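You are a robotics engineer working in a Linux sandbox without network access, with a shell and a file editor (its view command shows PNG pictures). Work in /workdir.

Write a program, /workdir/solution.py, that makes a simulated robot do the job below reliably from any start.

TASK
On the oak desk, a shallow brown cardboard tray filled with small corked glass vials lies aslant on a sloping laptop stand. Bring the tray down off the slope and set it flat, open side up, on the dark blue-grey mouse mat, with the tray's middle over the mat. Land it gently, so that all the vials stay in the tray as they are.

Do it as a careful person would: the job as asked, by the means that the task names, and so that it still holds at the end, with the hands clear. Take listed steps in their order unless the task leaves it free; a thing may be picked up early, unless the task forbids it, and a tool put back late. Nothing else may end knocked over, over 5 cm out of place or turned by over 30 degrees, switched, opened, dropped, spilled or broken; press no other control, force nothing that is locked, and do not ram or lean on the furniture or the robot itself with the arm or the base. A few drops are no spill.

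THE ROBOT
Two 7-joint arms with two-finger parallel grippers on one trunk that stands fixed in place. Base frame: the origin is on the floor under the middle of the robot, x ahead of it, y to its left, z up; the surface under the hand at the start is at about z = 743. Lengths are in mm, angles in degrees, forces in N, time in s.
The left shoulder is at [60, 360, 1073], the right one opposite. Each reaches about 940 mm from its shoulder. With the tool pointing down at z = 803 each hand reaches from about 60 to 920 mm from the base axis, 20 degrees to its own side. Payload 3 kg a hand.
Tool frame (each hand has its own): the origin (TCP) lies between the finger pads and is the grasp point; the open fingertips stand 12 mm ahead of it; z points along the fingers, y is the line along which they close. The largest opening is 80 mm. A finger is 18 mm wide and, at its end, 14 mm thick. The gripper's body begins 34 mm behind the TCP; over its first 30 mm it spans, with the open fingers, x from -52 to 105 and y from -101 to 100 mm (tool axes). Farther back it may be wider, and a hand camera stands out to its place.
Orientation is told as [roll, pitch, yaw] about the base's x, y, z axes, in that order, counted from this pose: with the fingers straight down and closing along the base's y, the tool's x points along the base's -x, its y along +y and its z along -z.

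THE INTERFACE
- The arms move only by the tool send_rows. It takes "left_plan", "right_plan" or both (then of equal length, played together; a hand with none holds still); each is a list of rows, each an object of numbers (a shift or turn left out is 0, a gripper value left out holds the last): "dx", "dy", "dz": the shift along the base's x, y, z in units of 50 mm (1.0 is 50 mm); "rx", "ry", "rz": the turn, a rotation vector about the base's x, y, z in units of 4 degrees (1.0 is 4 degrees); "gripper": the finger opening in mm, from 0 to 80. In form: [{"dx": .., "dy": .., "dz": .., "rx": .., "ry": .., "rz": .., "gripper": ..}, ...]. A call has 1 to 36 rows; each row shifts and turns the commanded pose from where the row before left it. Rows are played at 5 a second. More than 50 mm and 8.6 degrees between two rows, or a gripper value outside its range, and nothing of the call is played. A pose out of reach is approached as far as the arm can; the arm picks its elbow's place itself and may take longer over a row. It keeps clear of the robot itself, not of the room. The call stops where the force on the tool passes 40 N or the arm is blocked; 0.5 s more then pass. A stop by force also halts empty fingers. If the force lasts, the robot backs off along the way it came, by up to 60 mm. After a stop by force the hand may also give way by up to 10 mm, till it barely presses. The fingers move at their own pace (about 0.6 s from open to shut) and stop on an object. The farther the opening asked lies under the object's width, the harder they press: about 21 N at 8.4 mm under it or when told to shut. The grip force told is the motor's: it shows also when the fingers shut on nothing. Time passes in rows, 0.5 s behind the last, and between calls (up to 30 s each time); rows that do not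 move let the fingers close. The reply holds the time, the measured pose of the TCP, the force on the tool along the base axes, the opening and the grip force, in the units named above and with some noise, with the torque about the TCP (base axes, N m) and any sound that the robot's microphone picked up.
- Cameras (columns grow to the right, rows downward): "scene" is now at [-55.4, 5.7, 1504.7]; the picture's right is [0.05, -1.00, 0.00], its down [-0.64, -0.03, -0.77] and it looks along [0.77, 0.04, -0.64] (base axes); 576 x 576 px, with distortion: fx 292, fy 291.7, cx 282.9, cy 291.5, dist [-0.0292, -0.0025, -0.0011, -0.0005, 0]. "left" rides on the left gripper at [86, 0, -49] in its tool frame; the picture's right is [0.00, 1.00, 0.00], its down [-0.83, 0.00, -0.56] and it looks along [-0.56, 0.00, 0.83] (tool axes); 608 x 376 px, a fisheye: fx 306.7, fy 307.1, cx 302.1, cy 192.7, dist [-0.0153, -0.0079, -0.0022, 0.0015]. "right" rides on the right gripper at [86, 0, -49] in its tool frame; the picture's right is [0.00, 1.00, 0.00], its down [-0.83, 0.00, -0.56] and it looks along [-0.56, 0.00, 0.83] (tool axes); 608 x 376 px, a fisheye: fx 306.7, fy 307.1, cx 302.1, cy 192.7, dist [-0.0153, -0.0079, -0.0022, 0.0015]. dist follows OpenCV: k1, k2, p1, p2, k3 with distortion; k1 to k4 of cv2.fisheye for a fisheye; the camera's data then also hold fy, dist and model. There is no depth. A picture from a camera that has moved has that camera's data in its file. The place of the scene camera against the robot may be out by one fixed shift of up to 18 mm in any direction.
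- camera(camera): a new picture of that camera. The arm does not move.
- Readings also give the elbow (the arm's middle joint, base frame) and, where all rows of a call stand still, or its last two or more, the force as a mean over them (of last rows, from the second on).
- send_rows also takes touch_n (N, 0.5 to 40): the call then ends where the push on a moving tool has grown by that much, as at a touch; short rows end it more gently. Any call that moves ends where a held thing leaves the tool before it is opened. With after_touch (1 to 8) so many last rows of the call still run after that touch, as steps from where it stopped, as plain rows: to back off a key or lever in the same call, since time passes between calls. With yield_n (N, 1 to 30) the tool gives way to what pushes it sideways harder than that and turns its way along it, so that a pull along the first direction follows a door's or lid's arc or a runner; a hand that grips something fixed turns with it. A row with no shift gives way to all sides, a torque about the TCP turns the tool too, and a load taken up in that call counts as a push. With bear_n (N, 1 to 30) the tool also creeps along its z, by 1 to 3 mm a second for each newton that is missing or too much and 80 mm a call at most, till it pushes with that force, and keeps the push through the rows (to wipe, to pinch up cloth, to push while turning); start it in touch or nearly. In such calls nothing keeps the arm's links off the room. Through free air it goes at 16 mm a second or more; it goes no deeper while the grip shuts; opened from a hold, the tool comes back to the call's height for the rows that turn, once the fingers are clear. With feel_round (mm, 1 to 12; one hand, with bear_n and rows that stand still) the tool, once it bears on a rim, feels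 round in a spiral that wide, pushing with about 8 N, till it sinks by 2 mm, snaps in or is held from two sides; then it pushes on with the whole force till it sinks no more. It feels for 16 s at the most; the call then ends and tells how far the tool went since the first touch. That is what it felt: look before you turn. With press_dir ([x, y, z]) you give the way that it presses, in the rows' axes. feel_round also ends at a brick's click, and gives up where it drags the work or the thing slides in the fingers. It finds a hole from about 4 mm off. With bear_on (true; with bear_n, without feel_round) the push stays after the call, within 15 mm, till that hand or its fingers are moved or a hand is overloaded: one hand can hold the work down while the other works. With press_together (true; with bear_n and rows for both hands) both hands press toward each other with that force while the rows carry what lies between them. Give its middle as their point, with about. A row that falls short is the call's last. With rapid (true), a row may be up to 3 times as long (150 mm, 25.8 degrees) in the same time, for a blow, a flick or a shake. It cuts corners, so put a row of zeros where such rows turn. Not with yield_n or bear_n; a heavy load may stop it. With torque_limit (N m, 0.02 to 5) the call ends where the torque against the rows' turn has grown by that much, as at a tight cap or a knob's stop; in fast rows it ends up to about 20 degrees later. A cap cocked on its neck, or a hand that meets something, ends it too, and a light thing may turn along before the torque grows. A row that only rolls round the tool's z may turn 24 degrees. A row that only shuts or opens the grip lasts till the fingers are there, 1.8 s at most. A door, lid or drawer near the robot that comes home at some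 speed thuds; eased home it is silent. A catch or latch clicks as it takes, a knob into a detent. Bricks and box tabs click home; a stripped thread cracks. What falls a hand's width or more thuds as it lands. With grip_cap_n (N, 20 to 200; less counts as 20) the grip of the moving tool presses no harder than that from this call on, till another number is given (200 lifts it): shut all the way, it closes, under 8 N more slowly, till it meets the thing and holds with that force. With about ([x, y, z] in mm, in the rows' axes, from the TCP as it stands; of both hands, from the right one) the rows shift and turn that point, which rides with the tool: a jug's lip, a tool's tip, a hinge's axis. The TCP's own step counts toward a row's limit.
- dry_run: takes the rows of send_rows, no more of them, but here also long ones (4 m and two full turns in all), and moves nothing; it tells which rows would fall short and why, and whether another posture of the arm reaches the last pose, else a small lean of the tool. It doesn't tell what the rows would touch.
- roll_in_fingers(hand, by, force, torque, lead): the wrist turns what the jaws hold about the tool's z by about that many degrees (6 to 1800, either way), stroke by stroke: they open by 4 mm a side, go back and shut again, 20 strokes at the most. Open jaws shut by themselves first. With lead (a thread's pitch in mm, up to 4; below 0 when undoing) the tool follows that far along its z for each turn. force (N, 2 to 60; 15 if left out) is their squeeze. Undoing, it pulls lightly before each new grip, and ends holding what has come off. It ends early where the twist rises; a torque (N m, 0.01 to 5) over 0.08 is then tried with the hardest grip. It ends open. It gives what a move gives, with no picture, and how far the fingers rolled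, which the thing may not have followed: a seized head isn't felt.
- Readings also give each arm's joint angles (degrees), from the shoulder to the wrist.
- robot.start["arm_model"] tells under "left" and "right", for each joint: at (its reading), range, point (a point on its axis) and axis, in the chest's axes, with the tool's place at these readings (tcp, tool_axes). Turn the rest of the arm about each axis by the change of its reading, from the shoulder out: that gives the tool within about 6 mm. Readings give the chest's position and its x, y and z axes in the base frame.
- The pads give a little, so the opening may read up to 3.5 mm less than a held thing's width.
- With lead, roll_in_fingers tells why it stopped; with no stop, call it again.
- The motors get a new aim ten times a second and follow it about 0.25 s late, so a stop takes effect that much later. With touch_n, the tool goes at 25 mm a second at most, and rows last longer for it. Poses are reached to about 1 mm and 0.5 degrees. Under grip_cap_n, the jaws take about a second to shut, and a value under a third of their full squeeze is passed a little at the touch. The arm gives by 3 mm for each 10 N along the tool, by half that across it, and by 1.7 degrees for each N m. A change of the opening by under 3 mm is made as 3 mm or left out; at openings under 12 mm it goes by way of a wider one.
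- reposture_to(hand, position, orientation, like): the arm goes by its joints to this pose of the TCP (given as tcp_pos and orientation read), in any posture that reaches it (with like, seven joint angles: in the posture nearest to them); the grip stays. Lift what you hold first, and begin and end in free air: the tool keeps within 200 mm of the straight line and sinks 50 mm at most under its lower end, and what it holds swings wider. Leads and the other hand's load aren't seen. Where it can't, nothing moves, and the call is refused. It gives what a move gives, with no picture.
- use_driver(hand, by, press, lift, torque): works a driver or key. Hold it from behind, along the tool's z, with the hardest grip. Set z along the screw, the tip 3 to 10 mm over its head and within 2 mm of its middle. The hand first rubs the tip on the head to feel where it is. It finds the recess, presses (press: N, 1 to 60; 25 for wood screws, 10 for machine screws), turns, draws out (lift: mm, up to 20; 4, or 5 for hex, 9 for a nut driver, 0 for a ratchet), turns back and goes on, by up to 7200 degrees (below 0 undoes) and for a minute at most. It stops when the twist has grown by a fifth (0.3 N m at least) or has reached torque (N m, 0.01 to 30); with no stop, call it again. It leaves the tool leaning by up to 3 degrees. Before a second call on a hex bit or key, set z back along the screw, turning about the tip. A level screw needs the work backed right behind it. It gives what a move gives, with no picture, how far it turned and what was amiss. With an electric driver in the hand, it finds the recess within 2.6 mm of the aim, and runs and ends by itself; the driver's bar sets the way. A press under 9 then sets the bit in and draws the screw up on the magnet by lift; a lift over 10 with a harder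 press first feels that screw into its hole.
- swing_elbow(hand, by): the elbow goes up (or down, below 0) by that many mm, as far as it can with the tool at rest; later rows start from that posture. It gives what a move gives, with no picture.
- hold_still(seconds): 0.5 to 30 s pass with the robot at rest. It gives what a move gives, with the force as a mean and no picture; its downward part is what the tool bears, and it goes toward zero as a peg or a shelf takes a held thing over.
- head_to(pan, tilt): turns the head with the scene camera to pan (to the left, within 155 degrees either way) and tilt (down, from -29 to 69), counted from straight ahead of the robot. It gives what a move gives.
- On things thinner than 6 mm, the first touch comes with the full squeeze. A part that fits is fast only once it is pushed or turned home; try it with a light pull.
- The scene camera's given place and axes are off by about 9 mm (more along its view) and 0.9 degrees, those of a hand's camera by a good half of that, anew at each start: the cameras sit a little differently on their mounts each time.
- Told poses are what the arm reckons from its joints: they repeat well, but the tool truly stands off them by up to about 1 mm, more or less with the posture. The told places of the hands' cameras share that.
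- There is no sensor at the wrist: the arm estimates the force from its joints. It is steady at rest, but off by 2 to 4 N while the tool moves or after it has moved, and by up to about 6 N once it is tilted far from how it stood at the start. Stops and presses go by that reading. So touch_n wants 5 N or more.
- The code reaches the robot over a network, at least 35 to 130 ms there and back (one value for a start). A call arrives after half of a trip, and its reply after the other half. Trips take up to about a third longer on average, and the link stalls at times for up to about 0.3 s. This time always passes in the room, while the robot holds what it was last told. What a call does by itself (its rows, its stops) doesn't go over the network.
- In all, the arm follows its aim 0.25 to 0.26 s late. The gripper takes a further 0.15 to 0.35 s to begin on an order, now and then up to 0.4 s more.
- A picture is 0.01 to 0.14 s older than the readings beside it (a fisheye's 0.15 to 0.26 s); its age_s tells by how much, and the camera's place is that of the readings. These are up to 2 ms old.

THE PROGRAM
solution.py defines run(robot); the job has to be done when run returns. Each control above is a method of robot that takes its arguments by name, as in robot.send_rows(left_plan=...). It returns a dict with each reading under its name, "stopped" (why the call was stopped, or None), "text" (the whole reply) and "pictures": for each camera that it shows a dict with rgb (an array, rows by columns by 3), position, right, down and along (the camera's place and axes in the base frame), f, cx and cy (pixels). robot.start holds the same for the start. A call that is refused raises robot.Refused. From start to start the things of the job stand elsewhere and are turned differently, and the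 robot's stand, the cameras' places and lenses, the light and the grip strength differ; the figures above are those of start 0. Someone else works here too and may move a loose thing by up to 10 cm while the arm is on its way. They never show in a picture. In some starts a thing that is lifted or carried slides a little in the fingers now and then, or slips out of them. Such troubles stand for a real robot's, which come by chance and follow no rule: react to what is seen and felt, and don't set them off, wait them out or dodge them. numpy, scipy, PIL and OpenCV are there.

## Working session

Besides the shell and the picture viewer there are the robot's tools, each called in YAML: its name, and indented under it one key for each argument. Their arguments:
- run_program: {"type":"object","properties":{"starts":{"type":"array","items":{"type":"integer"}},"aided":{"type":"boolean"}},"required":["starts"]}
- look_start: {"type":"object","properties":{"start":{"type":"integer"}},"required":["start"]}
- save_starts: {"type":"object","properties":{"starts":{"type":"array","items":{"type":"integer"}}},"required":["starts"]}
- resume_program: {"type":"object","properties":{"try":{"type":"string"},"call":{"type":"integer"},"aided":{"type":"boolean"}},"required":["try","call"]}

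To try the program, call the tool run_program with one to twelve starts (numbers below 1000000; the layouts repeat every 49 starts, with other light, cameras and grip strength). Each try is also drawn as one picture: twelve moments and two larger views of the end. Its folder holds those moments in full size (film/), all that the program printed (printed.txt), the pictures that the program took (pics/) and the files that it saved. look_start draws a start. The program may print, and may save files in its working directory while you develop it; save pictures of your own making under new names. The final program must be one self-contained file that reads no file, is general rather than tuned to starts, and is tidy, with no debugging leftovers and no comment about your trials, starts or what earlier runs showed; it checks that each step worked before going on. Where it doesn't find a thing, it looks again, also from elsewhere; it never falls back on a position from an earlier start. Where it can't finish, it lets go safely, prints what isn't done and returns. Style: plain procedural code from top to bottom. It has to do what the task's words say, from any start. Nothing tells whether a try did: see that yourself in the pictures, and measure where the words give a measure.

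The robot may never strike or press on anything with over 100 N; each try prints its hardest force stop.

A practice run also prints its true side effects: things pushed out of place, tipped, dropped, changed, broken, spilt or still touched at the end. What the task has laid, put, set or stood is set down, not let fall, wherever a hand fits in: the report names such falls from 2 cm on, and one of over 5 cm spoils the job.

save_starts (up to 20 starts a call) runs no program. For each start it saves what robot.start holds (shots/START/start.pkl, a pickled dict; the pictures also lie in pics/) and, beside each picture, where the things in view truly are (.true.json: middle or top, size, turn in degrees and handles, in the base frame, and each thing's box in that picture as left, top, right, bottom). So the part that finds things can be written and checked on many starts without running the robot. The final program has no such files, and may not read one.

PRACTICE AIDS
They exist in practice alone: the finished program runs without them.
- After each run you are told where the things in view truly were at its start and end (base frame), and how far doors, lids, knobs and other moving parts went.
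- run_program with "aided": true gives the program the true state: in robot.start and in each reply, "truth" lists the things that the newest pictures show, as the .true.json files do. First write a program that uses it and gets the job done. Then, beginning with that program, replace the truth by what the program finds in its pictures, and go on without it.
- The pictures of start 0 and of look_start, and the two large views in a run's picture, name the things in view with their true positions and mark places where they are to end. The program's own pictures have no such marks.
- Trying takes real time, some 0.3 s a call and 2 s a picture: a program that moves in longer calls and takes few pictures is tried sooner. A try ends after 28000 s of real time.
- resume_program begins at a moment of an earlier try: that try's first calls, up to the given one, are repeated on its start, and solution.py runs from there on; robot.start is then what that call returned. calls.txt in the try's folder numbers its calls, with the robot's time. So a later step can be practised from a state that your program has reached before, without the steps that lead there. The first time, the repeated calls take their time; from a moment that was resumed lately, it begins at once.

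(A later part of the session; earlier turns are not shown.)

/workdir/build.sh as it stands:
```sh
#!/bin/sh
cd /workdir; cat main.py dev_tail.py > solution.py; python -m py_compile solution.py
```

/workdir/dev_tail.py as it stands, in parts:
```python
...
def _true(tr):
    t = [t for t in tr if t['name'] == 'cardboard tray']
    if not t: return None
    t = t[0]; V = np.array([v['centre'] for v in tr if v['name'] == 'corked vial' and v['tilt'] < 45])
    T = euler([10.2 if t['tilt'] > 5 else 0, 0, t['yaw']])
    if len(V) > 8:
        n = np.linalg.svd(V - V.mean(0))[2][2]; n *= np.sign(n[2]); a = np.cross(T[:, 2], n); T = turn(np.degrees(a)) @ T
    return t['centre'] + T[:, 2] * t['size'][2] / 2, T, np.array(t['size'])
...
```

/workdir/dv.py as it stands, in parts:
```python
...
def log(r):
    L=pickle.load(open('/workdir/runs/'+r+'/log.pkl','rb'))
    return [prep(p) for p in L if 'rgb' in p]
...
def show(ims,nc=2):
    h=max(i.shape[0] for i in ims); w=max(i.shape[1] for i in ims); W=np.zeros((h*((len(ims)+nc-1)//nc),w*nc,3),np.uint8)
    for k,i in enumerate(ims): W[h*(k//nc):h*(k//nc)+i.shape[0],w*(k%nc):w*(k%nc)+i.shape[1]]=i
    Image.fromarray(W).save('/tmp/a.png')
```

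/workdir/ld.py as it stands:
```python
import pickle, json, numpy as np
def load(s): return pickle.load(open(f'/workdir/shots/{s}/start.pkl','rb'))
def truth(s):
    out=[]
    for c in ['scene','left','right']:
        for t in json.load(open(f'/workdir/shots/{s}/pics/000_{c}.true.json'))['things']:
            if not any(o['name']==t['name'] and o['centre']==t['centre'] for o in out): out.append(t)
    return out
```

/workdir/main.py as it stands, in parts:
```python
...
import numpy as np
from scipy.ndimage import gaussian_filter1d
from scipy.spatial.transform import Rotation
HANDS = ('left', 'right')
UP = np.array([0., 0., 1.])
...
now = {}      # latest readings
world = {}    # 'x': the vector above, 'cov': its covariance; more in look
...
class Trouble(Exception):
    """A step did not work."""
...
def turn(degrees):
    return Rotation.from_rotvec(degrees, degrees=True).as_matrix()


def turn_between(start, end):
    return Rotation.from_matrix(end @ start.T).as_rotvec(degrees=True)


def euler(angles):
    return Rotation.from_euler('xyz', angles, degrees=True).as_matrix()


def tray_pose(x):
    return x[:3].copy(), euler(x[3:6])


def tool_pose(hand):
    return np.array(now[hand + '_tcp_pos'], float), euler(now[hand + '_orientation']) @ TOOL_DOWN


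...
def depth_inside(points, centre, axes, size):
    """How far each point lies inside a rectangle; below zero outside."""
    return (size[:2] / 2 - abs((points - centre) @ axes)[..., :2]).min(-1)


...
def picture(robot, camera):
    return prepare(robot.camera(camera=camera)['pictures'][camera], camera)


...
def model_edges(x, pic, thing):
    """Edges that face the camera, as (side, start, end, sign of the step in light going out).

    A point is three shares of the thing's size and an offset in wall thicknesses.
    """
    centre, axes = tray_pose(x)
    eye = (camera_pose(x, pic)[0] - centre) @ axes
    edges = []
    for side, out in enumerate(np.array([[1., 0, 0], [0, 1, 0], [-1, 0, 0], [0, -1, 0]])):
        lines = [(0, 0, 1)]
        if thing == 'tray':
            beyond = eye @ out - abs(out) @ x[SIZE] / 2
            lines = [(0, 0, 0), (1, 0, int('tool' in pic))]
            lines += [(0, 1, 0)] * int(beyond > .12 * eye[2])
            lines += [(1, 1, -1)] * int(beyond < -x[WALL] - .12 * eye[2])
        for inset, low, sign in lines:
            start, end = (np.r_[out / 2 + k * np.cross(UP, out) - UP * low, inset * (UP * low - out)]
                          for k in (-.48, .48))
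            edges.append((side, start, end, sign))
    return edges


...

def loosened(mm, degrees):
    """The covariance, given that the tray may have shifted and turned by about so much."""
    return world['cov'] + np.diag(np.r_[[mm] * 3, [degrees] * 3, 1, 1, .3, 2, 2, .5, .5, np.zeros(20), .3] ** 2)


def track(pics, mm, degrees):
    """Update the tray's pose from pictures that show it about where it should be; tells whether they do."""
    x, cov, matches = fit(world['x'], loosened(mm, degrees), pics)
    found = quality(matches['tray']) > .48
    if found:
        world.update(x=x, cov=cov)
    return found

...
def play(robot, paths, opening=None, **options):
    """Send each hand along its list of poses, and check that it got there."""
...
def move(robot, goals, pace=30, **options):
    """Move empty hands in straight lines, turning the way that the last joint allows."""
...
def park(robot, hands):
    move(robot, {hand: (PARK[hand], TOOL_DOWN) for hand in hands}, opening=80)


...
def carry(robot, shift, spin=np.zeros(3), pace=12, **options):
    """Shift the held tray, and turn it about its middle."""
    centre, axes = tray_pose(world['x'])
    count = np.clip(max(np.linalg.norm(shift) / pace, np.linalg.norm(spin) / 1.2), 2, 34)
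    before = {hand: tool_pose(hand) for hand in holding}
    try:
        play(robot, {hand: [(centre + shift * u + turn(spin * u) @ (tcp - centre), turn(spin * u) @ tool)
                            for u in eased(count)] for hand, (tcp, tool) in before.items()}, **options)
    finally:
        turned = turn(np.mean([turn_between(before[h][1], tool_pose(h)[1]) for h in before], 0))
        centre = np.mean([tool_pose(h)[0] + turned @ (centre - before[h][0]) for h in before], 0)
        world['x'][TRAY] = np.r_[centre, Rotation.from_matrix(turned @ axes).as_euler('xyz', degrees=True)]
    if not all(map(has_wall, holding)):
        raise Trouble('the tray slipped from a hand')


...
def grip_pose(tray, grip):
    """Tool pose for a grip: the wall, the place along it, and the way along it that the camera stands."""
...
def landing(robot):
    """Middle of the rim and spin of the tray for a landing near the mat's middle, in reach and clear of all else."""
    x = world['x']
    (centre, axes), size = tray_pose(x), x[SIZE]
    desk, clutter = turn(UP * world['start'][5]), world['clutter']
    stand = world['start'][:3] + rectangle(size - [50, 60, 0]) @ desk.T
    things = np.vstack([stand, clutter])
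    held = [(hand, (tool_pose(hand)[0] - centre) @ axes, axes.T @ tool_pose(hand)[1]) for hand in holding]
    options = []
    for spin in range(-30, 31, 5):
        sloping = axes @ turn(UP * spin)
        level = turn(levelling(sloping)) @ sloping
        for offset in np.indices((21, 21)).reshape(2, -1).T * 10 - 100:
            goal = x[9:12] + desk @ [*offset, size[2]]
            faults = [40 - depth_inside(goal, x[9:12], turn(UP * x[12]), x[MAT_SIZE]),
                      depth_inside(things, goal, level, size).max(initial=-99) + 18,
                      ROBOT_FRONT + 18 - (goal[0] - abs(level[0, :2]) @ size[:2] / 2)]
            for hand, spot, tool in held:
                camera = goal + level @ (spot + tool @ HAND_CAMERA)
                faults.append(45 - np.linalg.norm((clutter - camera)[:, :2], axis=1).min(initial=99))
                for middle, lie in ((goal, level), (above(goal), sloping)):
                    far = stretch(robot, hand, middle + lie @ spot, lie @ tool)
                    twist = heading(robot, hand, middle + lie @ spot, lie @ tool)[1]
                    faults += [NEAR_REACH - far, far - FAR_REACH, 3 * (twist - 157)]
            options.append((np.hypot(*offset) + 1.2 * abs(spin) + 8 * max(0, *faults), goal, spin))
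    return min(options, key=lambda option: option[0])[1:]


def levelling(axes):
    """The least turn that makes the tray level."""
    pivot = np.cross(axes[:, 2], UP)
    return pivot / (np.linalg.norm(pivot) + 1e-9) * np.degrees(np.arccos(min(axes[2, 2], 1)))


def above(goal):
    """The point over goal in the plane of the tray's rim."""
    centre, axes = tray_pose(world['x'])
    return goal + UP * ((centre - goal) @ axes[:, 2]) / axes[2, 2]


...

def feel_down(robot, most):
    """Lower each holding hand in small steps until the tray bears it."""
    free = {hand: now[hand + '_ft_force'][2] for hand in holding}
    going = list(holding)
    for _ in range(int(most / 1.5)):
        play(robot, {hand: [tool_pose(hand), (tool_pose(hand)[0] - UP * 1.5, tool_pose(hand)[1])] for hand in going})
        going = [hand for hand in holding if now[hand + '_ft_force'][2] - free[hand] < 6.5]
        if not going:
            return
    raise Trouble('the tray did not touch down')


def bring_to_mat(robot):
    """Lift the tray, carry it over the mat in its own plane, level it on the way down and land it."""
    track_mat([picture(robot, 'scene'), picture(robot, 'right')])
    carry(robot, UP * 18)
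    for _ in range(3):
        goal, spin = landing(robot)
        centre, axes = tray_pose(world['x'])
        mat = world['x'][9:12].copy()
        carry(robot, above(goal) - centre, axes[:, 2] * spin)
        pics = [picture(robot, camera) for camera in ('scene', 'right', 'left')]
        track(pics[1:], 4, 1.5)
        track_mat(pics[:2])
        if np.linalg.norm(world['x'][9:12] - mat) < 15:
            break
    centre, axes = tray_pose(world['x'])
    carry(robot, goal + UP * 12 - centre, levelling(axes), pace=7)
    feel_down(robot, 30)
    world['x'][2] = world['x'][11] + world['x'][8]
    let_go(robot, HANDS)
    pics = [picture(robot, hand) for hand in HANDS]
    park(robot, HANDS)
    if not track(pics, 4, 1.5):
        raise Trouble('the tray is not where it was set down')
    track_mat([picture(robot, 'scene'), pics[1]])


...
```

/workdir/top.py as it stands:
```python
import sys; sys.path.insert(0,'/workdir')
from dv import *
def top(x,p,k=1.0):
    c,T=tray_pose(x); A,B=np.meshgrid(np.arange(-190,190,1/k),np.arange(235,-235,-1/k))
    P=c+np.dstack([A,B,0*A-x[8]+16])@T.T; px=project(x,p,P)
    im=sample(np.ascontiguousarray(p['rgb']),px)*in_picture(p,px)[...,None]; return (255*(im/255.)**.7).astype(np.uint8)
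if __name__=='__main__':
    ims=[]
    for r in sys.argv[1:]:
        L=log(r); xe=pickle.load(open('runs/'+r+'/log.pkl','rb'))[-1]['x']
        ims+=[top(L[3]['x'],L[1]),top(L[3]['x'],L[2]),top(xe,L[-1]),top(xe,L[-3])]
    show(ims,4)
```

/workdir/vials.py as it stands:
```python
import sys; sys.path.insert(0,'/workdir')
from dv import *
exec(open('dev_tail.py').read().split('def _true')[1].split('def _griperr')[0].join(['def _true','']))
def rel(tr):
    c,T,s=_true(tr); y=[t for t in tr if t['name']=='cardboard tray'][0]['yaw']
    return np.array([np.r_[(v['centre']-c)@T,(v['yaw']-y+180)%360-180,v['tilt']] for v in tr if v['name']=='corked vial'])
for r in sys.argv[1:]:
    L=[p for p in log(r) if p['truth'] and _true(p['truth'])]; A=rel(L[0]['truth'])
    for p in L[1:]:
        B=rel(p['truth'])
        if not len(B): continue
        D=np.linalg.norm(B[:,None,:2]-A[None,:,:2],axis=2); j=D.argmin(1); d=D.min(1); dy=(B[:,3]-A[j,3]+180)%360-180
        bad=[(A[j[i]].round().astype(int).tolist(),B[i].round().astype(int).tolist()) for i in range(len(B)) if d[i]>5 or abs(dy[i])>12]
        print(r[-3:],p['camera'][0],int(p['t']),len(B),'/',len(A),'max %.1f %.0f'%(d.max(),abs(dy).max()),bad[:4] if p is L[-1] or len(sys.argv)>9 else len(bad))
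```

run_program:
  starts: [203,205,155,199]
  aided: true

```text
start 203: the program ran to its end; ended at 101 s after 49 calls; force stops 0; side effects: vial was pushed out of place; picture: runs/015_start203/film.png
truly, at the start (base frame, mm): cardboard tray middle [942.0, -251.0, 856.0], turned -174.0 degrees; mouse mat middle [520.0, -303.0, 747.0], turned -11.0 degrees; desk lamp shade middle [568.0, -705.0, 1059.0], turned to -0.0 degrees (shut -10.0, open 45.0); desk lamp upper arm middle [473.0, -735.0, 1115.0], turned to -0.0 degrees (shut -30.0, open 40.0); desk lamp lower arm middle [475.0, -735.0, 930.0], turned to -0.0 degrees (shut -30.0, open 20.0); wide monitor power button middle [685.0, -672.0, 861.0], slid to -0.0 (shut 0.0, open 3.0); desk lamp switch middle [499.0, -676.0, 783.0], turned to -0.0 degrees (shut 0.0, open 50.0); corked vial middle [805.0, -305.0, 858.0], turned -141.0 degrees; corked vial middle [854.0, -354.0, 867.0], turned -179.0 degrees; corked vial middle [842.0, -290.0, 869.0], turned -174.0 degrees; corked vial middle [818.0, -242.0, 860.0], turned -174.0 degrees; desk lamp middle [505.0, -732.0, 770.0], turned -174.0 degrees; corked vial middle [832.0, -186.0, 851.0], turned -176.0 degrees; corked vial middle [866.0, -286.0, 855.0], turned -162.0 degrees; corked vial middle [904.0, -349.0, 867.0], turned -179.0 degrees; corked vial middle [866.0, -237.0, 860.0], turned -174.0 degrees
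truly, at the end (base frame, mm): cardboard tray middle [519.0, -302.0, 768.0], turned -164.0 degrees; desk lamp upper arm middle [473.0, -735.0, 1115.0], turned to -0.0 degrees (shut -30.0, open 40.0); desk lamp shade middle [568.0, -705.0, 1059.0], turned to -0.0 degrees (shut -10.0, open 45.0)
truly, parts that move: desk lamp shade turns from -10 (shut) to 45 (open) degrees: -0 at the start, -0 to -0 on the way, -0 at the end; desk lamp upper arm turns from -30 (shut) to 40 (open) degrees: -0 at the start, -0 to -0 on the way, -0 at the end; desk lamp lower arm turns from -30 (shut) to 20 (open) degrees: -0 at the start, -0 to -0 on the way, -0 at the end; wide monitor power button slides from 0 (shut) to 3 (open) mm: -0 at the start, -0 to -0 on the way, -0 at the end; desk lamp switch turns from 0 (shut) to 50 (open) degrees: -0 at the start, -0 to -0 on the way, -0 at the end
The tray lies flat on the mouse mat.

start 205: the program ran to its end; ended at 89 s after 41 calls; force stops 0; side effects: vial was pushed out of place; picture: runs/015_start205/film.png
truly, at the start (base frame, mm): cardboard tray middle [692.0, 295.0, 851.0], turned -129.0 degrees; mouse mat middle [432.0, 28.0, 741.0], turned 129.0 degrees; desk lamp shade middle [753.0, -289.0, 1054.0], turned to -0.0 degrees (shut -10.0, open 45.0); wide monitor power button middle [811.0, -183.0, 856.0], slid to -0.0 (shut 0.0, open 3.0); corked vial middle [575.0, 326.0, 826.0], turned -133.0 degrees; corked vial middle [544.0, 289.0, 826.0], turned -133.0 degrees; corked vial middle [606.0, 363.0, 826.0], turned -133.0 degrees; desk lamp lower arm middle [709.0, -377.0, 925.0], turned to -0.0 degrees (shut -30.0, open 20.0); corked vial middle [635.0, 401.0, 826.0], turned -133.0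 degrees; desk lamp upper arm middle [708.0, -379.0, 1110.0], turned to -0.0 degrees (shut -30.0, open 40.0); corked vial middle [668.0, 158.0, 871.0], turned -120.0 degrees; desk lamp switch middle [684.0, -318.0, 778.0], turned to -0.0 degrees (shut 0.0, open 50.0); corked vial middle [630.0, 252.0, 856.0], turned -128.0 degrees; corked vial middle [660.0, 290.0, 856.0], turned -128.0 degrees; corked vial middle [663.0, 440.0, 826.0], turned -133.0 degrees; corked vial middle [600.0, 214.0, 856.0], turned -128.0 degrees
truly, at the end (base frame, mm): cardboard tray middle [451.0, 7.0, 764.0], turned -139.0 degrees; desk lamp upper arm middle [708.0, -379.0, 1110.0], turned to -0.0 degrees (shut -30.0, open 40.0)
truly, parts that move: desk lamp shade turns from -10 (shut) to 45 (open) degrees: -0 at the start, -0 to -0 on the way, -0 at the end; wide monitor power button slides from 0 (shut) to 3 (open) mm: -0 at the start, -0 to -0 on the way, -0 at the end; desk lamp lower arm turns from -30 (shut) to 20 (open) degrees: -0 at the start, -0 to -0 on the way, -0 at the end; desk lamp upper arm turns from -30 (shut) to 40 (open) degrees: -0 at the start, -0 to -0 on the way, -0 at the end; desk lamp switch turns from 0 (shut) to 50 (open) degrees: -0 at the start, -0 to -0 on the way, -0 at the end
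The tray lies flat on the mouse mat.

start 155: the program ran to its end; ended at 115 s after 58 calls; force stops 0; side effects: none; picture: runs/015_start155/film.png
truly, at the start (base frame, mm): cardboard tray middle [766.0, 302.0, 861.0], turned -132.0 degrees; mouse mat middle [519.0, -20.0, 751.0], turned 163.0 degrees; corked vial middle [621.0, 300.0, 835.0], turned -138.0 degrees; corked vial middle [652.0, 337.0, 835.0], turned -138.0 degrees; corked vial middle [670.0, 225.0, 864.0], turned -132.0 degrees; corked vial middle [683.0, 363.0, 836.0], turned -127.0 degrees; corked vial middle [702.0, 261.0, 864.0], turned -132.0 degrees; corked vial middle [735.0, 297.0, 864.0], turned -132.0 degrees; corked vial middle [718.0, 208.0, 873.0], turned -132.0 degrees; corked vial middle [724.0, 409.0, 836.0], turned -147.0 degrees; corked vial middle [750.0, 244.0, 873.0], turned -132.0 degrees; corked vial middle [767.0, 333.0, 864.0], turned -132.0 degrees; corked vial middle [737.0, 165.0, 880.0], turned -129.0 degrees; corked vial middle [783.0, 280.0, 873.0], turned -132.0 degrees; corked vial middle [750.0, 444.0, 835.0], turned -136.0 degrees; corked vial middle [771.0, 205.0, 880.0], turned -123.0 degrees
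truly, at the end (base frame, mm): cardboard tray middle [519.0, -21.0, 773.0], turned -131.0 degrees; mouse mat middle [519.0, -20.0, 751.0], turned 163.0 degrees; desk lamp upper arm middle [745.0, -372.0, 1119.0], turned to -0.0 degrees (shut -30.0, open 40.0)
truly, parts that move: desk lamp upper arm turns from -30 (shut) to 40 (open) degrees: -0 at the start, -0 to -0 on the way, -0 at the end
The tray lies flat on the mouse mat.

start 199: the program ran to its end; ended at 119 s after 57 calls; force stops 0; side effects: none; picture: runs/015_start199/film.png
truly, at the start (base frame, mm): cardboard tray middle [888.0, 381.0, 861.0], turned -136.0 degrees; mouse mat middle [621.0, 179.0, 752.0], turned -146.0 degrees; corked vial middle [764.0, 368.0, 853.0], turned -136.0 degrees; corked vial middle [797.0, 401.0, 853.0], turned -136.0 degrees; corked vial middle [788.0, 315.0, 863.0], turned -136.0 degrees; corked vial middle [822.0, 348.0, 863.0], turned -136.0 degrees; corked vial middle [832.0, 433.0, 853.0], turned -137.0 degrees; corked vial middle [855.0, 382.0, 863.0], turned -137.0 degrees; corked vial middle [837.0, 291.0, 872.0], turned -136.0 degrees; corked vial middle [866.0, 465.0, 853.0], turned -137.0 degrees; corked vial middle [871.0, 323.0, 872.0], turned -136.0 degrees; corked vial middle [889.0, 414.0, 863.0], turned -137.0 degrees; corked vial middle [852.0, 245.0, 880.0], turned -134.0 degrees; corked vial middle [884.0, 284.0, 879.0], turned -135.0 degrees; corked vial middle [905.0, 356.0, 872.0], turned -136.0 degrees; corked vial middle [900.0, 498.0, 853.0], turned -136.0 degrees
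truly, at the end (base frame, mm): cardboard tray middle [614.0, 172.0, 774.0], turned -135.0 degrees
truly, parts that move: desk lamp shade turns from -10 (shut) to 45 (open) degrees: -0 at the start, -0 to -0 on the way, -0 at the end
The tray lies flat on the mouse mat.
```

```bash
cd /workdir; python vials.py 015_start203 015_start205; python vials.py 013_start190 011_start180 015_start155 2>&1 | grep ' s '
```

```text
Traceback (most recent call last):
  File "/workdir/vials.py", line 12, in <module>
    D=np.linalg.norm(B[:,None,:2]-A[None,:,:2],axis=2); j=D.argmin(1); d=D.min(1); dy=(B[:,3]-A[j,3]+180)%360-180
                                  ~^^^^^^^^^^^
IndexError: too many indices for array: array is 1-dimensional, but 2 were indexed
```

```bash
cd /workdir && python - <<'E'
s=open('vials.py').read()
s=s.replace("A=rel(L[0]['truth'])","A=np.vstack([rel(t).reshape(-1,5) for t in [pickle.load(open('runs/'+r+'/log.pkl','rb'))[-1]['start']['truth']]+[p['truth'] for p in L[:3]]])")
s=s.replace("for p in L[1:]","for p in L[3:]").replace("len(B),'/',len(A)","len(B)").replace("bad[:4] if p is L[-1] or len(sys.argv)>9 else len(bad)","bad[:3]")
open('vials.py','w').write(s)
E
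python vials.py 015_start203 015_start205
```

```text
203 r 36 14 max 0.0 0 []
203 r 38 14 max 40.5 22 [([0, 93, -26, -7, 100], [-27, 63, -12, 15, 10])]
203 l 54 14 max 41.7 22 [([0, 93, -26, -7, 100], [-28, 62, -12, 15, 10])]
203 l 56 14 max 153.5 2 [([5, -76, -12, -2, 10], [-96, -111, -28, -4, 100]), ([5, -76, -12, -2, 10], [-144, -112, -28, -4, 100]), ([5, -76, -12, -2, 10], [-43, -76, -13, -2, 10])]
203 s 61 14 max 153.8 2 [([5, -76, -12, -2, 10], [-96, -112, -28, -4, 100]), ([5, -76, -12, -2, 10], [-144, -113, -28, -4, 100]), ([5, -76, -12, -2, 10], [-43, -77, -13, -2, 10])]
203 r 61 14 max 153.8 2 [([5, -76, -12, -2, 10], [-96, -112, -28, -4, 100]), ([5, -76, -12, -2, 10], [-144, -113, -28, -4, 100]), ([5, -76, -12, -2, 10], [-43, -77, -13, -2, 10])]
203 s 69 14 max 153.6 2 [([5, -76, -12, -2, 10], [-95, -111, -30, -4, 100]), ([5, -76, -12, -2, 10], [-144, -113, -32, -4, 100]), ([5, -76, -12, -2, 10], [-43, -76, -14, -2, 10])]
203 r 69 14 max 153.1 2 [([5, -76, -12, -2, 10], [-94, -112, -30, -4, 100]), ([5, -76, -12, -2, 10], [-144, -112, -32, -4, 100]), ([5, -76, -12, -2, 10], [-43, -76, -14, -2, 10])]
203 l 69 14 max 153.1 2 [([5, -76, -12, -2, 10], [-94, -112, -30, -4, 100]), ([5, -76, -12, -2, 10], [-144, -112, -32, -4, 100]), ([5, -76, -12, -2, 10], [-42, -75, -14, -2, 10])]
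203 l 95 14 max 40.6 23 [([0, 93, -26, -7, 100], [-28, 63, -12, 16, 0])]
203 r 95 14 max 40.6 23 [([0, 93, -26, -7, 100], [-28, 63, -12, 16, 0])]
205 r 36 14 max 0.1 0 []
205 r 38 14 max 48.5 1 [([1, 94, -26, -6, 100], [-48, 93, -26, -7, 100])]
205 l 46 14 max 48.5 1 [([-94, -116, -25, -4, 100], [-141, -127, -26, -5, 100]), ([1, 94, -26, -6, 100], [-48, 93, -26, -7, 100])]
205 l 48 14 max 67.3 49 [([-94, -116, -25, -4, 100], [-143, -125, -26, -6, 100]), ([-94, -116, -25, -4, 100], [-145, -73, -26, -53, 96])]
205 s 53 14 max 68.2 49 [([-94, -116, -25, -4, 100], [-144, -124, -26, -6, 100]), ([-94, -116, -25, -4, 100], [-146, -72, -26, -53, 96])]
205 r 53 14 max 68.2 49 [([-94, -116, -25, -4, 100], [-144, -124, -26, -6, 100]), ([-94, -116, -25, -4, 100], [-146, -72, -26, -53, 96])]
205 s 64 14 max 68.7 49 [([-94, -116, -25, -4, 100], [-144, -125, -23, -6, 100]), ([-94, -116, -25, -4, 100], [-147, -72, -23, -53, 95])]
205 r 64 14 max 68.7 49 [([-94, -116, -25, -4, 100], [-144, -125, -23, -6, 100]), ([-94, -116, -25, -4, 100], [-147, -72, -23, -53, 95])]
205 l 64 14 max 68.7 49 [([-94, -116, -25, -4, 100], [-144, -125, -23, -6, 100]), ([-94, -116, -25, -4, 100], [-147, -72, -23, -53, 95])]
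205 l 82 14 max 65.1 46 [([-94, -116, -25, -4, 100], [-141, -128, -26, -1, 90]), ([-94, -116, -25, -4, 100], [-144, -75, -26, -50, 90]), ([18, 54, -11, -3, 35], [24, 64, -13, 1, 0])]
205 r 82 14 max 65.1 46 [([-94, -116, -25, -4, 100], [-141, -128, -26, -1, 90]), ([-94, -116, -25, -4, 100], [-144, -75, -26, -50, 90]), ([18, 54, -11, -3, 35], [24, 64, -13, 1, 0])]
```

```bash
cd /workdir && cat > /tmp/s.py <<'E'
import sys,json,os; sys.path.insert(0,'/workdir')
from dv import *
import ld
exec(open('vials.py').read().split('for r in sys')[0])
V={}
def add(n,tr):
    if tr and _true(tr):
        t=[t for t in tr if t['name']=='cardboard tray'][0]
        if t['tilt']>5:
            for v in rel(tr):
                if not any(np.linalg.norm(v[:2]-w[:2])<10 for w in V.setdefault(n,[])): V[n].append(v)
for s in os.listdir('shots'): add(int(s)%49,ld.truth(s))
for r in glob.glob('runs/01[1235]_*'):
    for p in log(r[5:]): add(int(r.split('start')[1])%49,p['truth'])
for n in sorted(V):
    A=np.array(V[n]); odd=A[(A[:,4]>13)&(A[:,4]<88)]
    print('L%d'%n,len(A),odd.round().astype(int).tolist() or '',end='; ')
for r in ('015_start203','015_start205'):
    L=log(r); print('\n',r); 
    E=np.vstack([rel(p['truth']).reshape(-1,5) for p in L[-3:] if _true(p['truth'])]); A=np.array(V[int(r[-3:])%49]); seen=[]
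    for e in E:
        j=np.linalg.norm(A[:,:2]-e[:2],axis=1).argmin()
        if j not in seen: seen.append(j); print(A[j,:2].round().astype(int),(e-A[j]).round().astype(int),end=' ')
E
python /tmp/s.py | sed -E 's/ +/ /g'
```

```text
L0 22 ; L1 23 ; L2 16 ; L3 21 ; L4 21 ; L5 21 ; L6 20 ; L7 19 ; L8 23 ; L9 24 [[18, 54, -11, -3, 35], [-35, 40, -16, -13, 70]]; L10 26 ; L11 10 ; L12 4 ; L13 25 ; L14 7 ; L15 22 ; L16 22 ; L17 7 ; L18 11 ; L19 11 ; L20 2 ; L21 14 ; L22 9 ; L23 9 ; L24 9 ; L25 9 ; L26 12 ; L27 24 ; L28 11 ; L29 12 ; L30 9 ; L31 1 ; L32 10 ; L33 21 ; L34 7 ; L35 3 ; L36 22 ; L37 10 ; L38 12 ; L39 12 ; L40 13 ; L41 24 ; L42 11 ; L43 22 ; L44 1 ; L45 8 ; L46 21 ; L47 10 ; L48 23 ; 
 015_start203
[142 39] [-1 1 0 -3 -9] [98 94] [ 0 1 0 4 -10] [104 30] [ -1 1 1 0 -10] [122 -20] [ 0 0 1 0 -10] [80 27] [ -1 0 1 -4 -10] [48 94] [ -1 1 0 5 -10] [54 30] [ -1 1 1 0 -10] [20 63] [ 0 1 1 1 -10] [ 74 -20] [ -1 0 1 0 -10] [ 0 93] [ -1 1 0 4 -10] [ 6 30] [ -1 1 1 0 -10] [103 -75] [ 0 1 1 0 -10] [ 25 -21] [ 0 1 1 0 -10] [-27 63] [ -1 1 1 1 -10] 
 015_start205
[122 70] [ 1 0 0 -1 -10] [-142 -128] [ 0 0 -1 4 -10] [96 93] [ 0 1 0 4 -10] [ -94 -116] [ 0 1 -1 4 -10] [102 30] [ 0 0 0 0 -10] [ -47 -114] [ 0 1 0 4 -10] [-145 -76] [ 1 1 0 2 -6] [47 94] [ 1 1 0 4 -10] [77 30] [ 2 0 0 -5 -10] [121 -19] [ 1 -1 -1 -1 -10] [ 1 -112] [ 1 0 0 4 -10] [-77 -51] [ 1 0 0 -1 -10] [53 30] [ 1 0 0 0 -10] [18 54] [ 6 11 -2 4 -35] 
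```

```bash
cd /workdir && cat > exp/scan_tail.py <<'E'

# ---- experiment: scan all vials, no spin
def _scan(robot):
    c, T = tray_pose(world['x'])
    for X, Y in ((-60, -40), (-130, 40), (-160, 90)):
        tcp, axes = grip_pose((c, T), ('low', X, 1))
        try: move(robot, {'left': (c + T @ [X - 40, Y, 110], axes)}, opening=80)
        except Trouble: pass
        picture(robot, 'left')
_take2 = take
def take(robot, hand, grips, doubt):
    if grips[0][0] == 'low': _scan(robot)
    _take2(robot, hand, grips, doubt)
_btm = bring_to_mat
def bring_to_mat(robot):
    _btm(robot); _scan(robot); park(robot, HANDS)
E
sed 's/for spin in range(-30, 31, 5)/for spin in [0]/' main.py | cat - dev_tail.py exp/scan_tail.py > solution.py; python -m py_compile solution.py
```

```text
(no output)
```

run_program:
  starts: [203,205]
  aided: true

```text
start 203: the program ran to its end; ended at 116 s after 59 calls; force stops 0; side effects: vial was pushed out of place; picture: runs/016_start203/film.png
truly, at the start (base frame, mm): cardboard tray middle [942.0, -251.0, 856.0], turned -174.0 degrees; mouse mat middle [520.0, -303.0, 747.0], turned -11.0 degrees; desk lamp shade middle [568.0, -705.0, 1059.0], turned to -0.0 degrees (shut -10.0, open 45.0); desk lamp upper arm middle [473.0, -735.0, 1115.0], turned to -0.0 degrees (shut -30.0, open 40.0); desk lamp lower arm middle [475.0, -735.0, 930.0], turned to -0.0 degrees (shut -30.0, open 20.0); wide monitor power button middle [685.0, -672.0, 861.0], slid to -0.0 (shut 0.0, open 3.0); desk lamp switch middle [499.0, -676.0, 783.0], turned to -0.0 degrees (shut 0.0, open 50.0); corked vial middle [805.0, -305.0, 858.0], turned -141.0 degrees; corked vial middle [854.0, -354.0, 867.0], turned -179.0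 degrees; corked vial middle [842.0, -290.0, 869.0], turned -174.0 degrees; corked vial middle [818.0, -242.0, 860.0], turned -174.0 degrees; desk lamp middle [505.0, -732.0, 770.0], turned -174.0 degrees; corked vial middle [832.0, -186.0, 851.0], turned -176.0 degrees; corked vial middle [866.0, -286.0, 855.0], turned -162.0 degrees; corked vial middle [904.0, -349.0, 867.0], turned -179.0 degrees; corked vial middle [866.0, -237.0, 860.0], turned -174.0 degrees
truly, at the end (base frame, mm): cardboard tray middle [540.0, -312.0, 768.0], turned -174.0 degrees; mouse mat middle [520.0, -303.0, 747.0], turned -11.0 degrees; desk lamp upper arm middle [473.0, -735.0, 1115.0], turned to -0.0 degrees (shut -30.0, open 40.0); desk lamp shade middle [568.0, -705.0, 1059.0], turned to -0.0 degrees (shut -10.0, open 45.0)
truly, parts that move: desk lamp shade turns from -10 (shut) to 45 (open) degrees: -0 at the start, -0 to -0 on the way, -0 at the end; desk lamp upper arm turns from -30 (shut) to 40 (open) degrees: -0 at the start, -0 to -0 on the way, -0 at the end; desk lamp lower arm turns from -30 (shut) to 20 (open) degrees: -0 at the start, -0 to -0 on the way, -0 at the end; wide monitor power button slides from 0 (shut) to 3 (open) mm: -0 at the start, -0 to -0 on the way, -0 at the end; desk lamp switch turns from 0 (shut) to 50 (open) degrees: -0 at the start, -0 to -0 on the way, -0 at the end
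The tray lies flat on the mouse mat.

start 205: the program ran to its end; ended at 122 s after 62 calls; force stops 0; side effects: vial was pushed out of place; picture: runs/016_start205/film.png
truly, at the start (base frame, mm): cardboard tray middle [692.0, 295.0, 851.0], turned -129.0 degrees; mouse mat middle [432.0, 28.0, 741.0], turned 129.0 degrees; desk lamp shade middle [753.0, -289.0, 1054.0], turned to -0.0 degrees (shut -10.0, open 45.0); wide monitor power button middle [811.0, -183.0, 856.0], slid to -0.0 (shut 0.0, open 3.0); corked vial middle [575.0, 326.0, 826.0], turned -133.0 degrees; corked vial middle [544.0, 289.0, 826.0], turned -133.0 degrees; corked vial middle [606.0, 363.0, 826.0], turned -133.0 degrees; desk lamp lower arm middle [709.0, -377.0, 925.0], turned to -0.0 degrees (shut -30.0, open 20.0); corked vial middle [635.0, 401.0, 826.0], turned -133.0 degrees; desk lamp upper arm middle [708.0, -379.0, 1110.0], turned to -0.0 degrees (shut -30.0, open 40.0); corked vial middle [668.0, 158.0, 871.0], turned -120.0 degrees; desk lamp switch middle [684.0, -318.0, 778.0], turned to -0.0 degrees (shut 0.0, open 50.0); corked vial middle [630.0, 252.0, 856.0], turned -128.0 degrees; corked vial middle [660.0, 290.0, 856.0], turned -128.0 degrees; corked vial middle [663.0, 440.0, 826.0], turned -133.0 degrees; corked vial middle [600.0, 214.0, 856.0], turned -128.0 degrees
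truly, at the end (base frame, mm): cardboard tray middle [477.0, 7.0, 764.0], turned -129.0 degrees; mouse mat middle [432.0, 28.0, 741.0], turned 129.0 degrees; desk lamp upper arm middle [708.0, -379.0, 1110.0], turned to -0.0 degrees (shut -30.0, open 40.0)
truly, parts that move: desk lamp shade turns from -10 (shut) to 45 (open) degrees: -0 at the start, -0 to -0 on the way, -0 at the end; wide monitor power button slides from 0 (shut) to 3 (open) mm: -0 at the start, -0 to -0 on the way, -0 at the end; desk lamp lower arm turns from -30 (shut) to 20 (open) degrees: -0 at the start, -0 to -0 on the way, -0 at the end; desk lamp upper arm turns from -30 (shut) to 40 (open) degrees: -0 at the start, -0 to -0 on the way, -0 at the end; desk lamp switch turns from 0 (shut) to 50 (open) degrees: -0 at the start, -0 to -0 on the way, -0 at the end
The tray lies flat on the mouse mat.
```

```bash
cd /workdir && ./build.sh; cat > /tmp/s.py <<'E'
import sys; sys.path.insert(0,'/workdir')
from dv import *
exec(open('vials.py').read().split('for r in sys')[0])
ims=[]
for r in ('016_start203','016_start205'):
    L=[p for p in log(r) if p['truth'] and _true(p['truth'])]; S=[[],[]]
    for i,p in enumerate(L):
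        k=int([t for t in p['truth'] if t['name']=='cardboard tray'][0]['tilt']<5)
        for v in rel(p['truth']):
            if not any(np.linalg.norm(v[:2]-w[:2])<10 for w in S[k]): S[k].append(v)
    A,B=map(np.array,S); print(r,len(A),len(B))
    for e in B:
        j=np.linalg.norm(A[:,:2]-e[:2],axis=1).argmin(); d=e-A[j]
        if np.linalg.norm(d[:2])>2.5 or abs(d[3])>6 or abs(d[4]+10)>3: print(A[j].round(),e.round())
    sc=[p for p in L if p['camera']=='left' and p['opening']>70 and p['t']>38]
    print([p['t'] for p in sc])
    for p in (sc[1],sc[-2]): ims.append((255*(p['rgb']/255.)**.7).astype(np.uint8))
show(ims)
E
python /tmp/s.py
```

```text
016_start203 20 27
[-73. -22. -14.   0.  10.] [-121.  -22.  -11.    0.    0.]
[-73. -22. -14.   0.  10.] [-24. -21. -11.   0.   0.]
[-73. -22. -14.   0.  10.] [-91.  17. -11. -39.   0.]
[-73. -22. -14.   0.  10.] [-154.   -6.  -25.  -22.   90.]
[-27.  63. -12.  15.  10.] [-44.  30. -11.   0.   0.]
[-73. -22. -14.   0.  10.] [-70.  24. -25.  17.  90.]
[-73. -22. -14.   0.  10.] [-116.   28.  -25.    8.   90.]
[54.8, 55.6, 56.5, 58.9, 107.8, 108.6, 109.4]
016_start205 30 27
[-144.  -75.  -26.  -52.   96.] [-146.  -74.  -26.  -50.   90.]
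[ 18.  54. -11.  -3.  35.] [ 23.  65. -13.   0.   0.]
[47.8, 49.6, 51.0, 54.7, 113.5, 115.3, 116.8]
```

View /tmp/a.png

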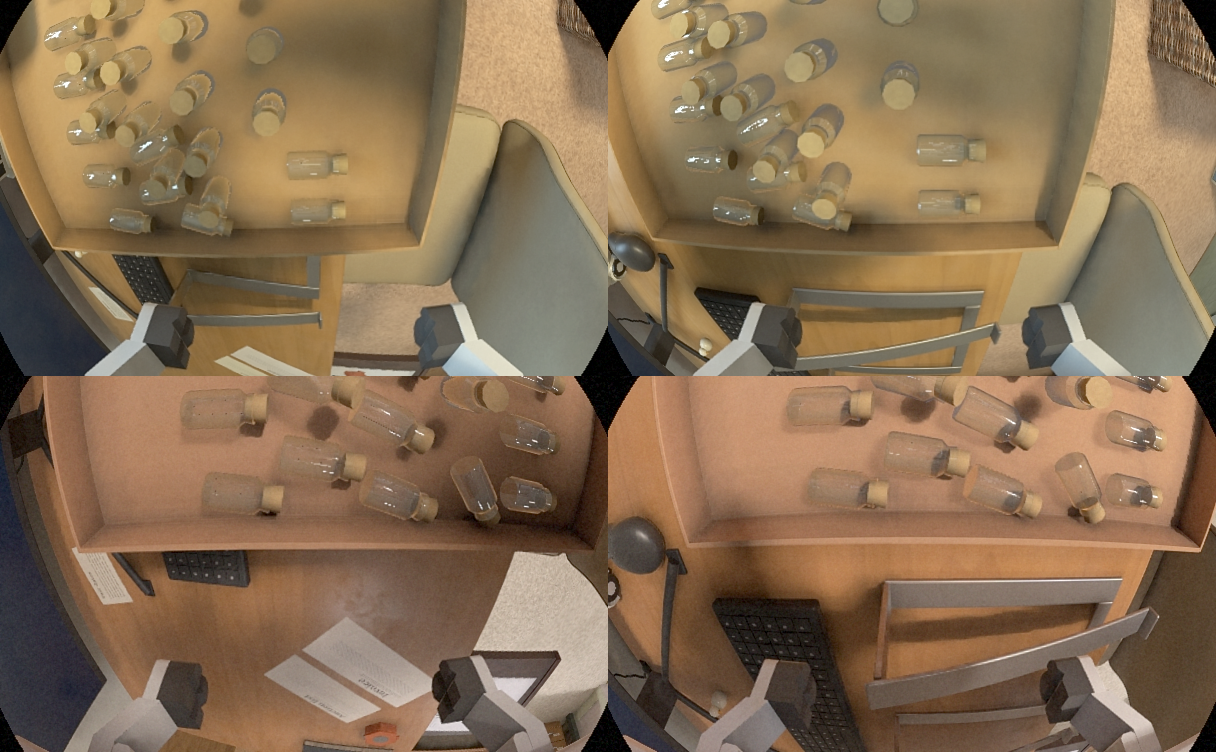

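```bash
cd /workdir; python - <<'E'
s=open('main.py').read()
s=s.replace("    carry(robot, goal + UP * 12 - centre, levelling(axes), pace=7)\n","""    lv = levelling(axes)
    for k in range(10):
        carry(robot, np.zeros(3), lv / 10); robot.hold_still(seconds=1); picture(robot, 'right')
    carry(robot, goal + UP * 12 - centre, pace=7); picture(robot, 'right')
""")
open('solution.py','w').write(s+open('dev_tail.py').read())
E
```

```text
(no output)
```

run_program:
  starts: [205]
  aided: true

```text
start 205: the program ran to its end; ended at 129 s after 80 calls; force stops 0; side effects: vial was pushed out of place; picture: runs/017_start205/film.png
truly, at the start (base frame, mm): cardboard tray middle [692.0, 295.0, 851.0], turned -129.0 degrees; mouse mat middle [432.0, 28.0, 741.0], turned 129.0 degrees; desk lamp shade middle [753.0, -289.0, 1054.0], turned to -0.0 degrees (shut -10.0, open 45.0); wide monitor power button middle [811.0, -183.0, 856.0], slid to -0.0 (shut 0.0, open 3.0); corked vial middle [575.0, 326.0, 826.0], turned -133.0 degrees; corked vial middle [544.0, 289.0, 826.0], turned -133.0 degrees; corked vial middle [606.0, 363.0, 826.0], turned -133.0 degrees; desk lamp lower arm middle [709.0, -377.0, 925.0], turned to -0.0 degrees (shut -30.0, open 20.0); corked vial middle [635.0, 401.0, 826.0], turned -133.0 degrees; desk lamp upper arm middle [708.0, -379.0, 1110.0], turned to -0.0 degrees (shut -30.0, open 40.0); corked vial middle [668.0, 158.0, 871.0], turned -120.0 degrees; desk lamp switch middle [684.0, -318.0, 778.0], turned to -0.0 degrees (shut 0.0, open 50.0); corked vial middle [630.0, 252.0, 856.0], turned -128.0 degrees; corked vial middle [660.0, 290.0, 856.0], turned -128.0 degrees; corked vial middle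 [663.0, 440.0, 826.0], turned -133.0 degrees; corked vial middle [600.0, 214.0, 856.0], turned -128.0 degrees
truly, at the end (base frame, mm): cardboard tray middle [450.0, 3.0, 764.0], turned -138.0 degrees; desk lamp upper arm middle [708.0, -379.0, 1110.0], turned to -0.0 degrees (shut -30.0, open 40.0)
truly, parts that move: desk lamp shade turns from -10 (shut) to 45 (open) degrees: -0 at the start, -0 to -0 on the way, -0 at the end; wide monitor power button slides from 0 (shut) to 3 (open) mm: -0 at the start, -0 to -0 on the way, -0 at the end; desk lamp lower arm turns from -30 (shut) to 20 (open) degrees: -0 at the start, -0 to -0 on the way, -0 at the end; desk lamp upper arm turns from -30 (shut) to 40 (open) degrees: -0 at the start, -0 to -0 on the way, -0 at the end; desk lamp switch turns from 0 (shut) to 50 (open) degrees: -0 at the start, -0 to -0 on the way, -0 at the end
The tray lies flat on the mouse mat.
```

```bash
cd /workdir && ./build.sh; cat > /tmp/s.py <<'E'
import sys; sys.path.insert(0,'/workdir')
from dv import *
exec(open('vials.py').read().split('for r in sys')[0])
for p in log('017_start205'):
    if p['truth'] and _true(p['truth']) and p['camera']=='right':
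        B=rel(p['truth']); t=[t for t in p['truth'] if t['name']=='cardboard tray'][0]
        if len(B): print(int(p['t']),t['tilt'],[b.round().astype(int).tolist() for b in B if np.linalg.norm(b[:2]-[15,50])<28])
E
python /tmp/s.py
```

```text
21 10 [[18, 53, -10, -3, 35]]
36 10 [[18, 53, -10, -3, 35]]
38 10 [[18, 53, -10, -3, 35]]
53 10 [[18, 54, -10, -4, 35]]
64 10 [[20, 53, -11, -4, 35]]
68 9 [[19, 53, -13, -3, 33]]
71 8 [[19, 53, -13, -3, 32]]
74 7 [[20, 54, -14, -3, 31]]
77 5 [[19, 53, -7, -3, 30]]
80 4 [[21, 53, -8, -3, 29]]
83 4 [[20, 53, -9, -3, 28]]
86 2 [[19, 53, -9, -3, 27]]
89 2 [[20, 53, -11, -3, 26]]
92 2 [[24, 64, -15, -1, 2]]
95 3 [[24, 64, -16, -1, 3]]
101 3 [[23, 65, -16, 0, 3]]
122 0 [[24, 64, -13, 0, 0]]
```

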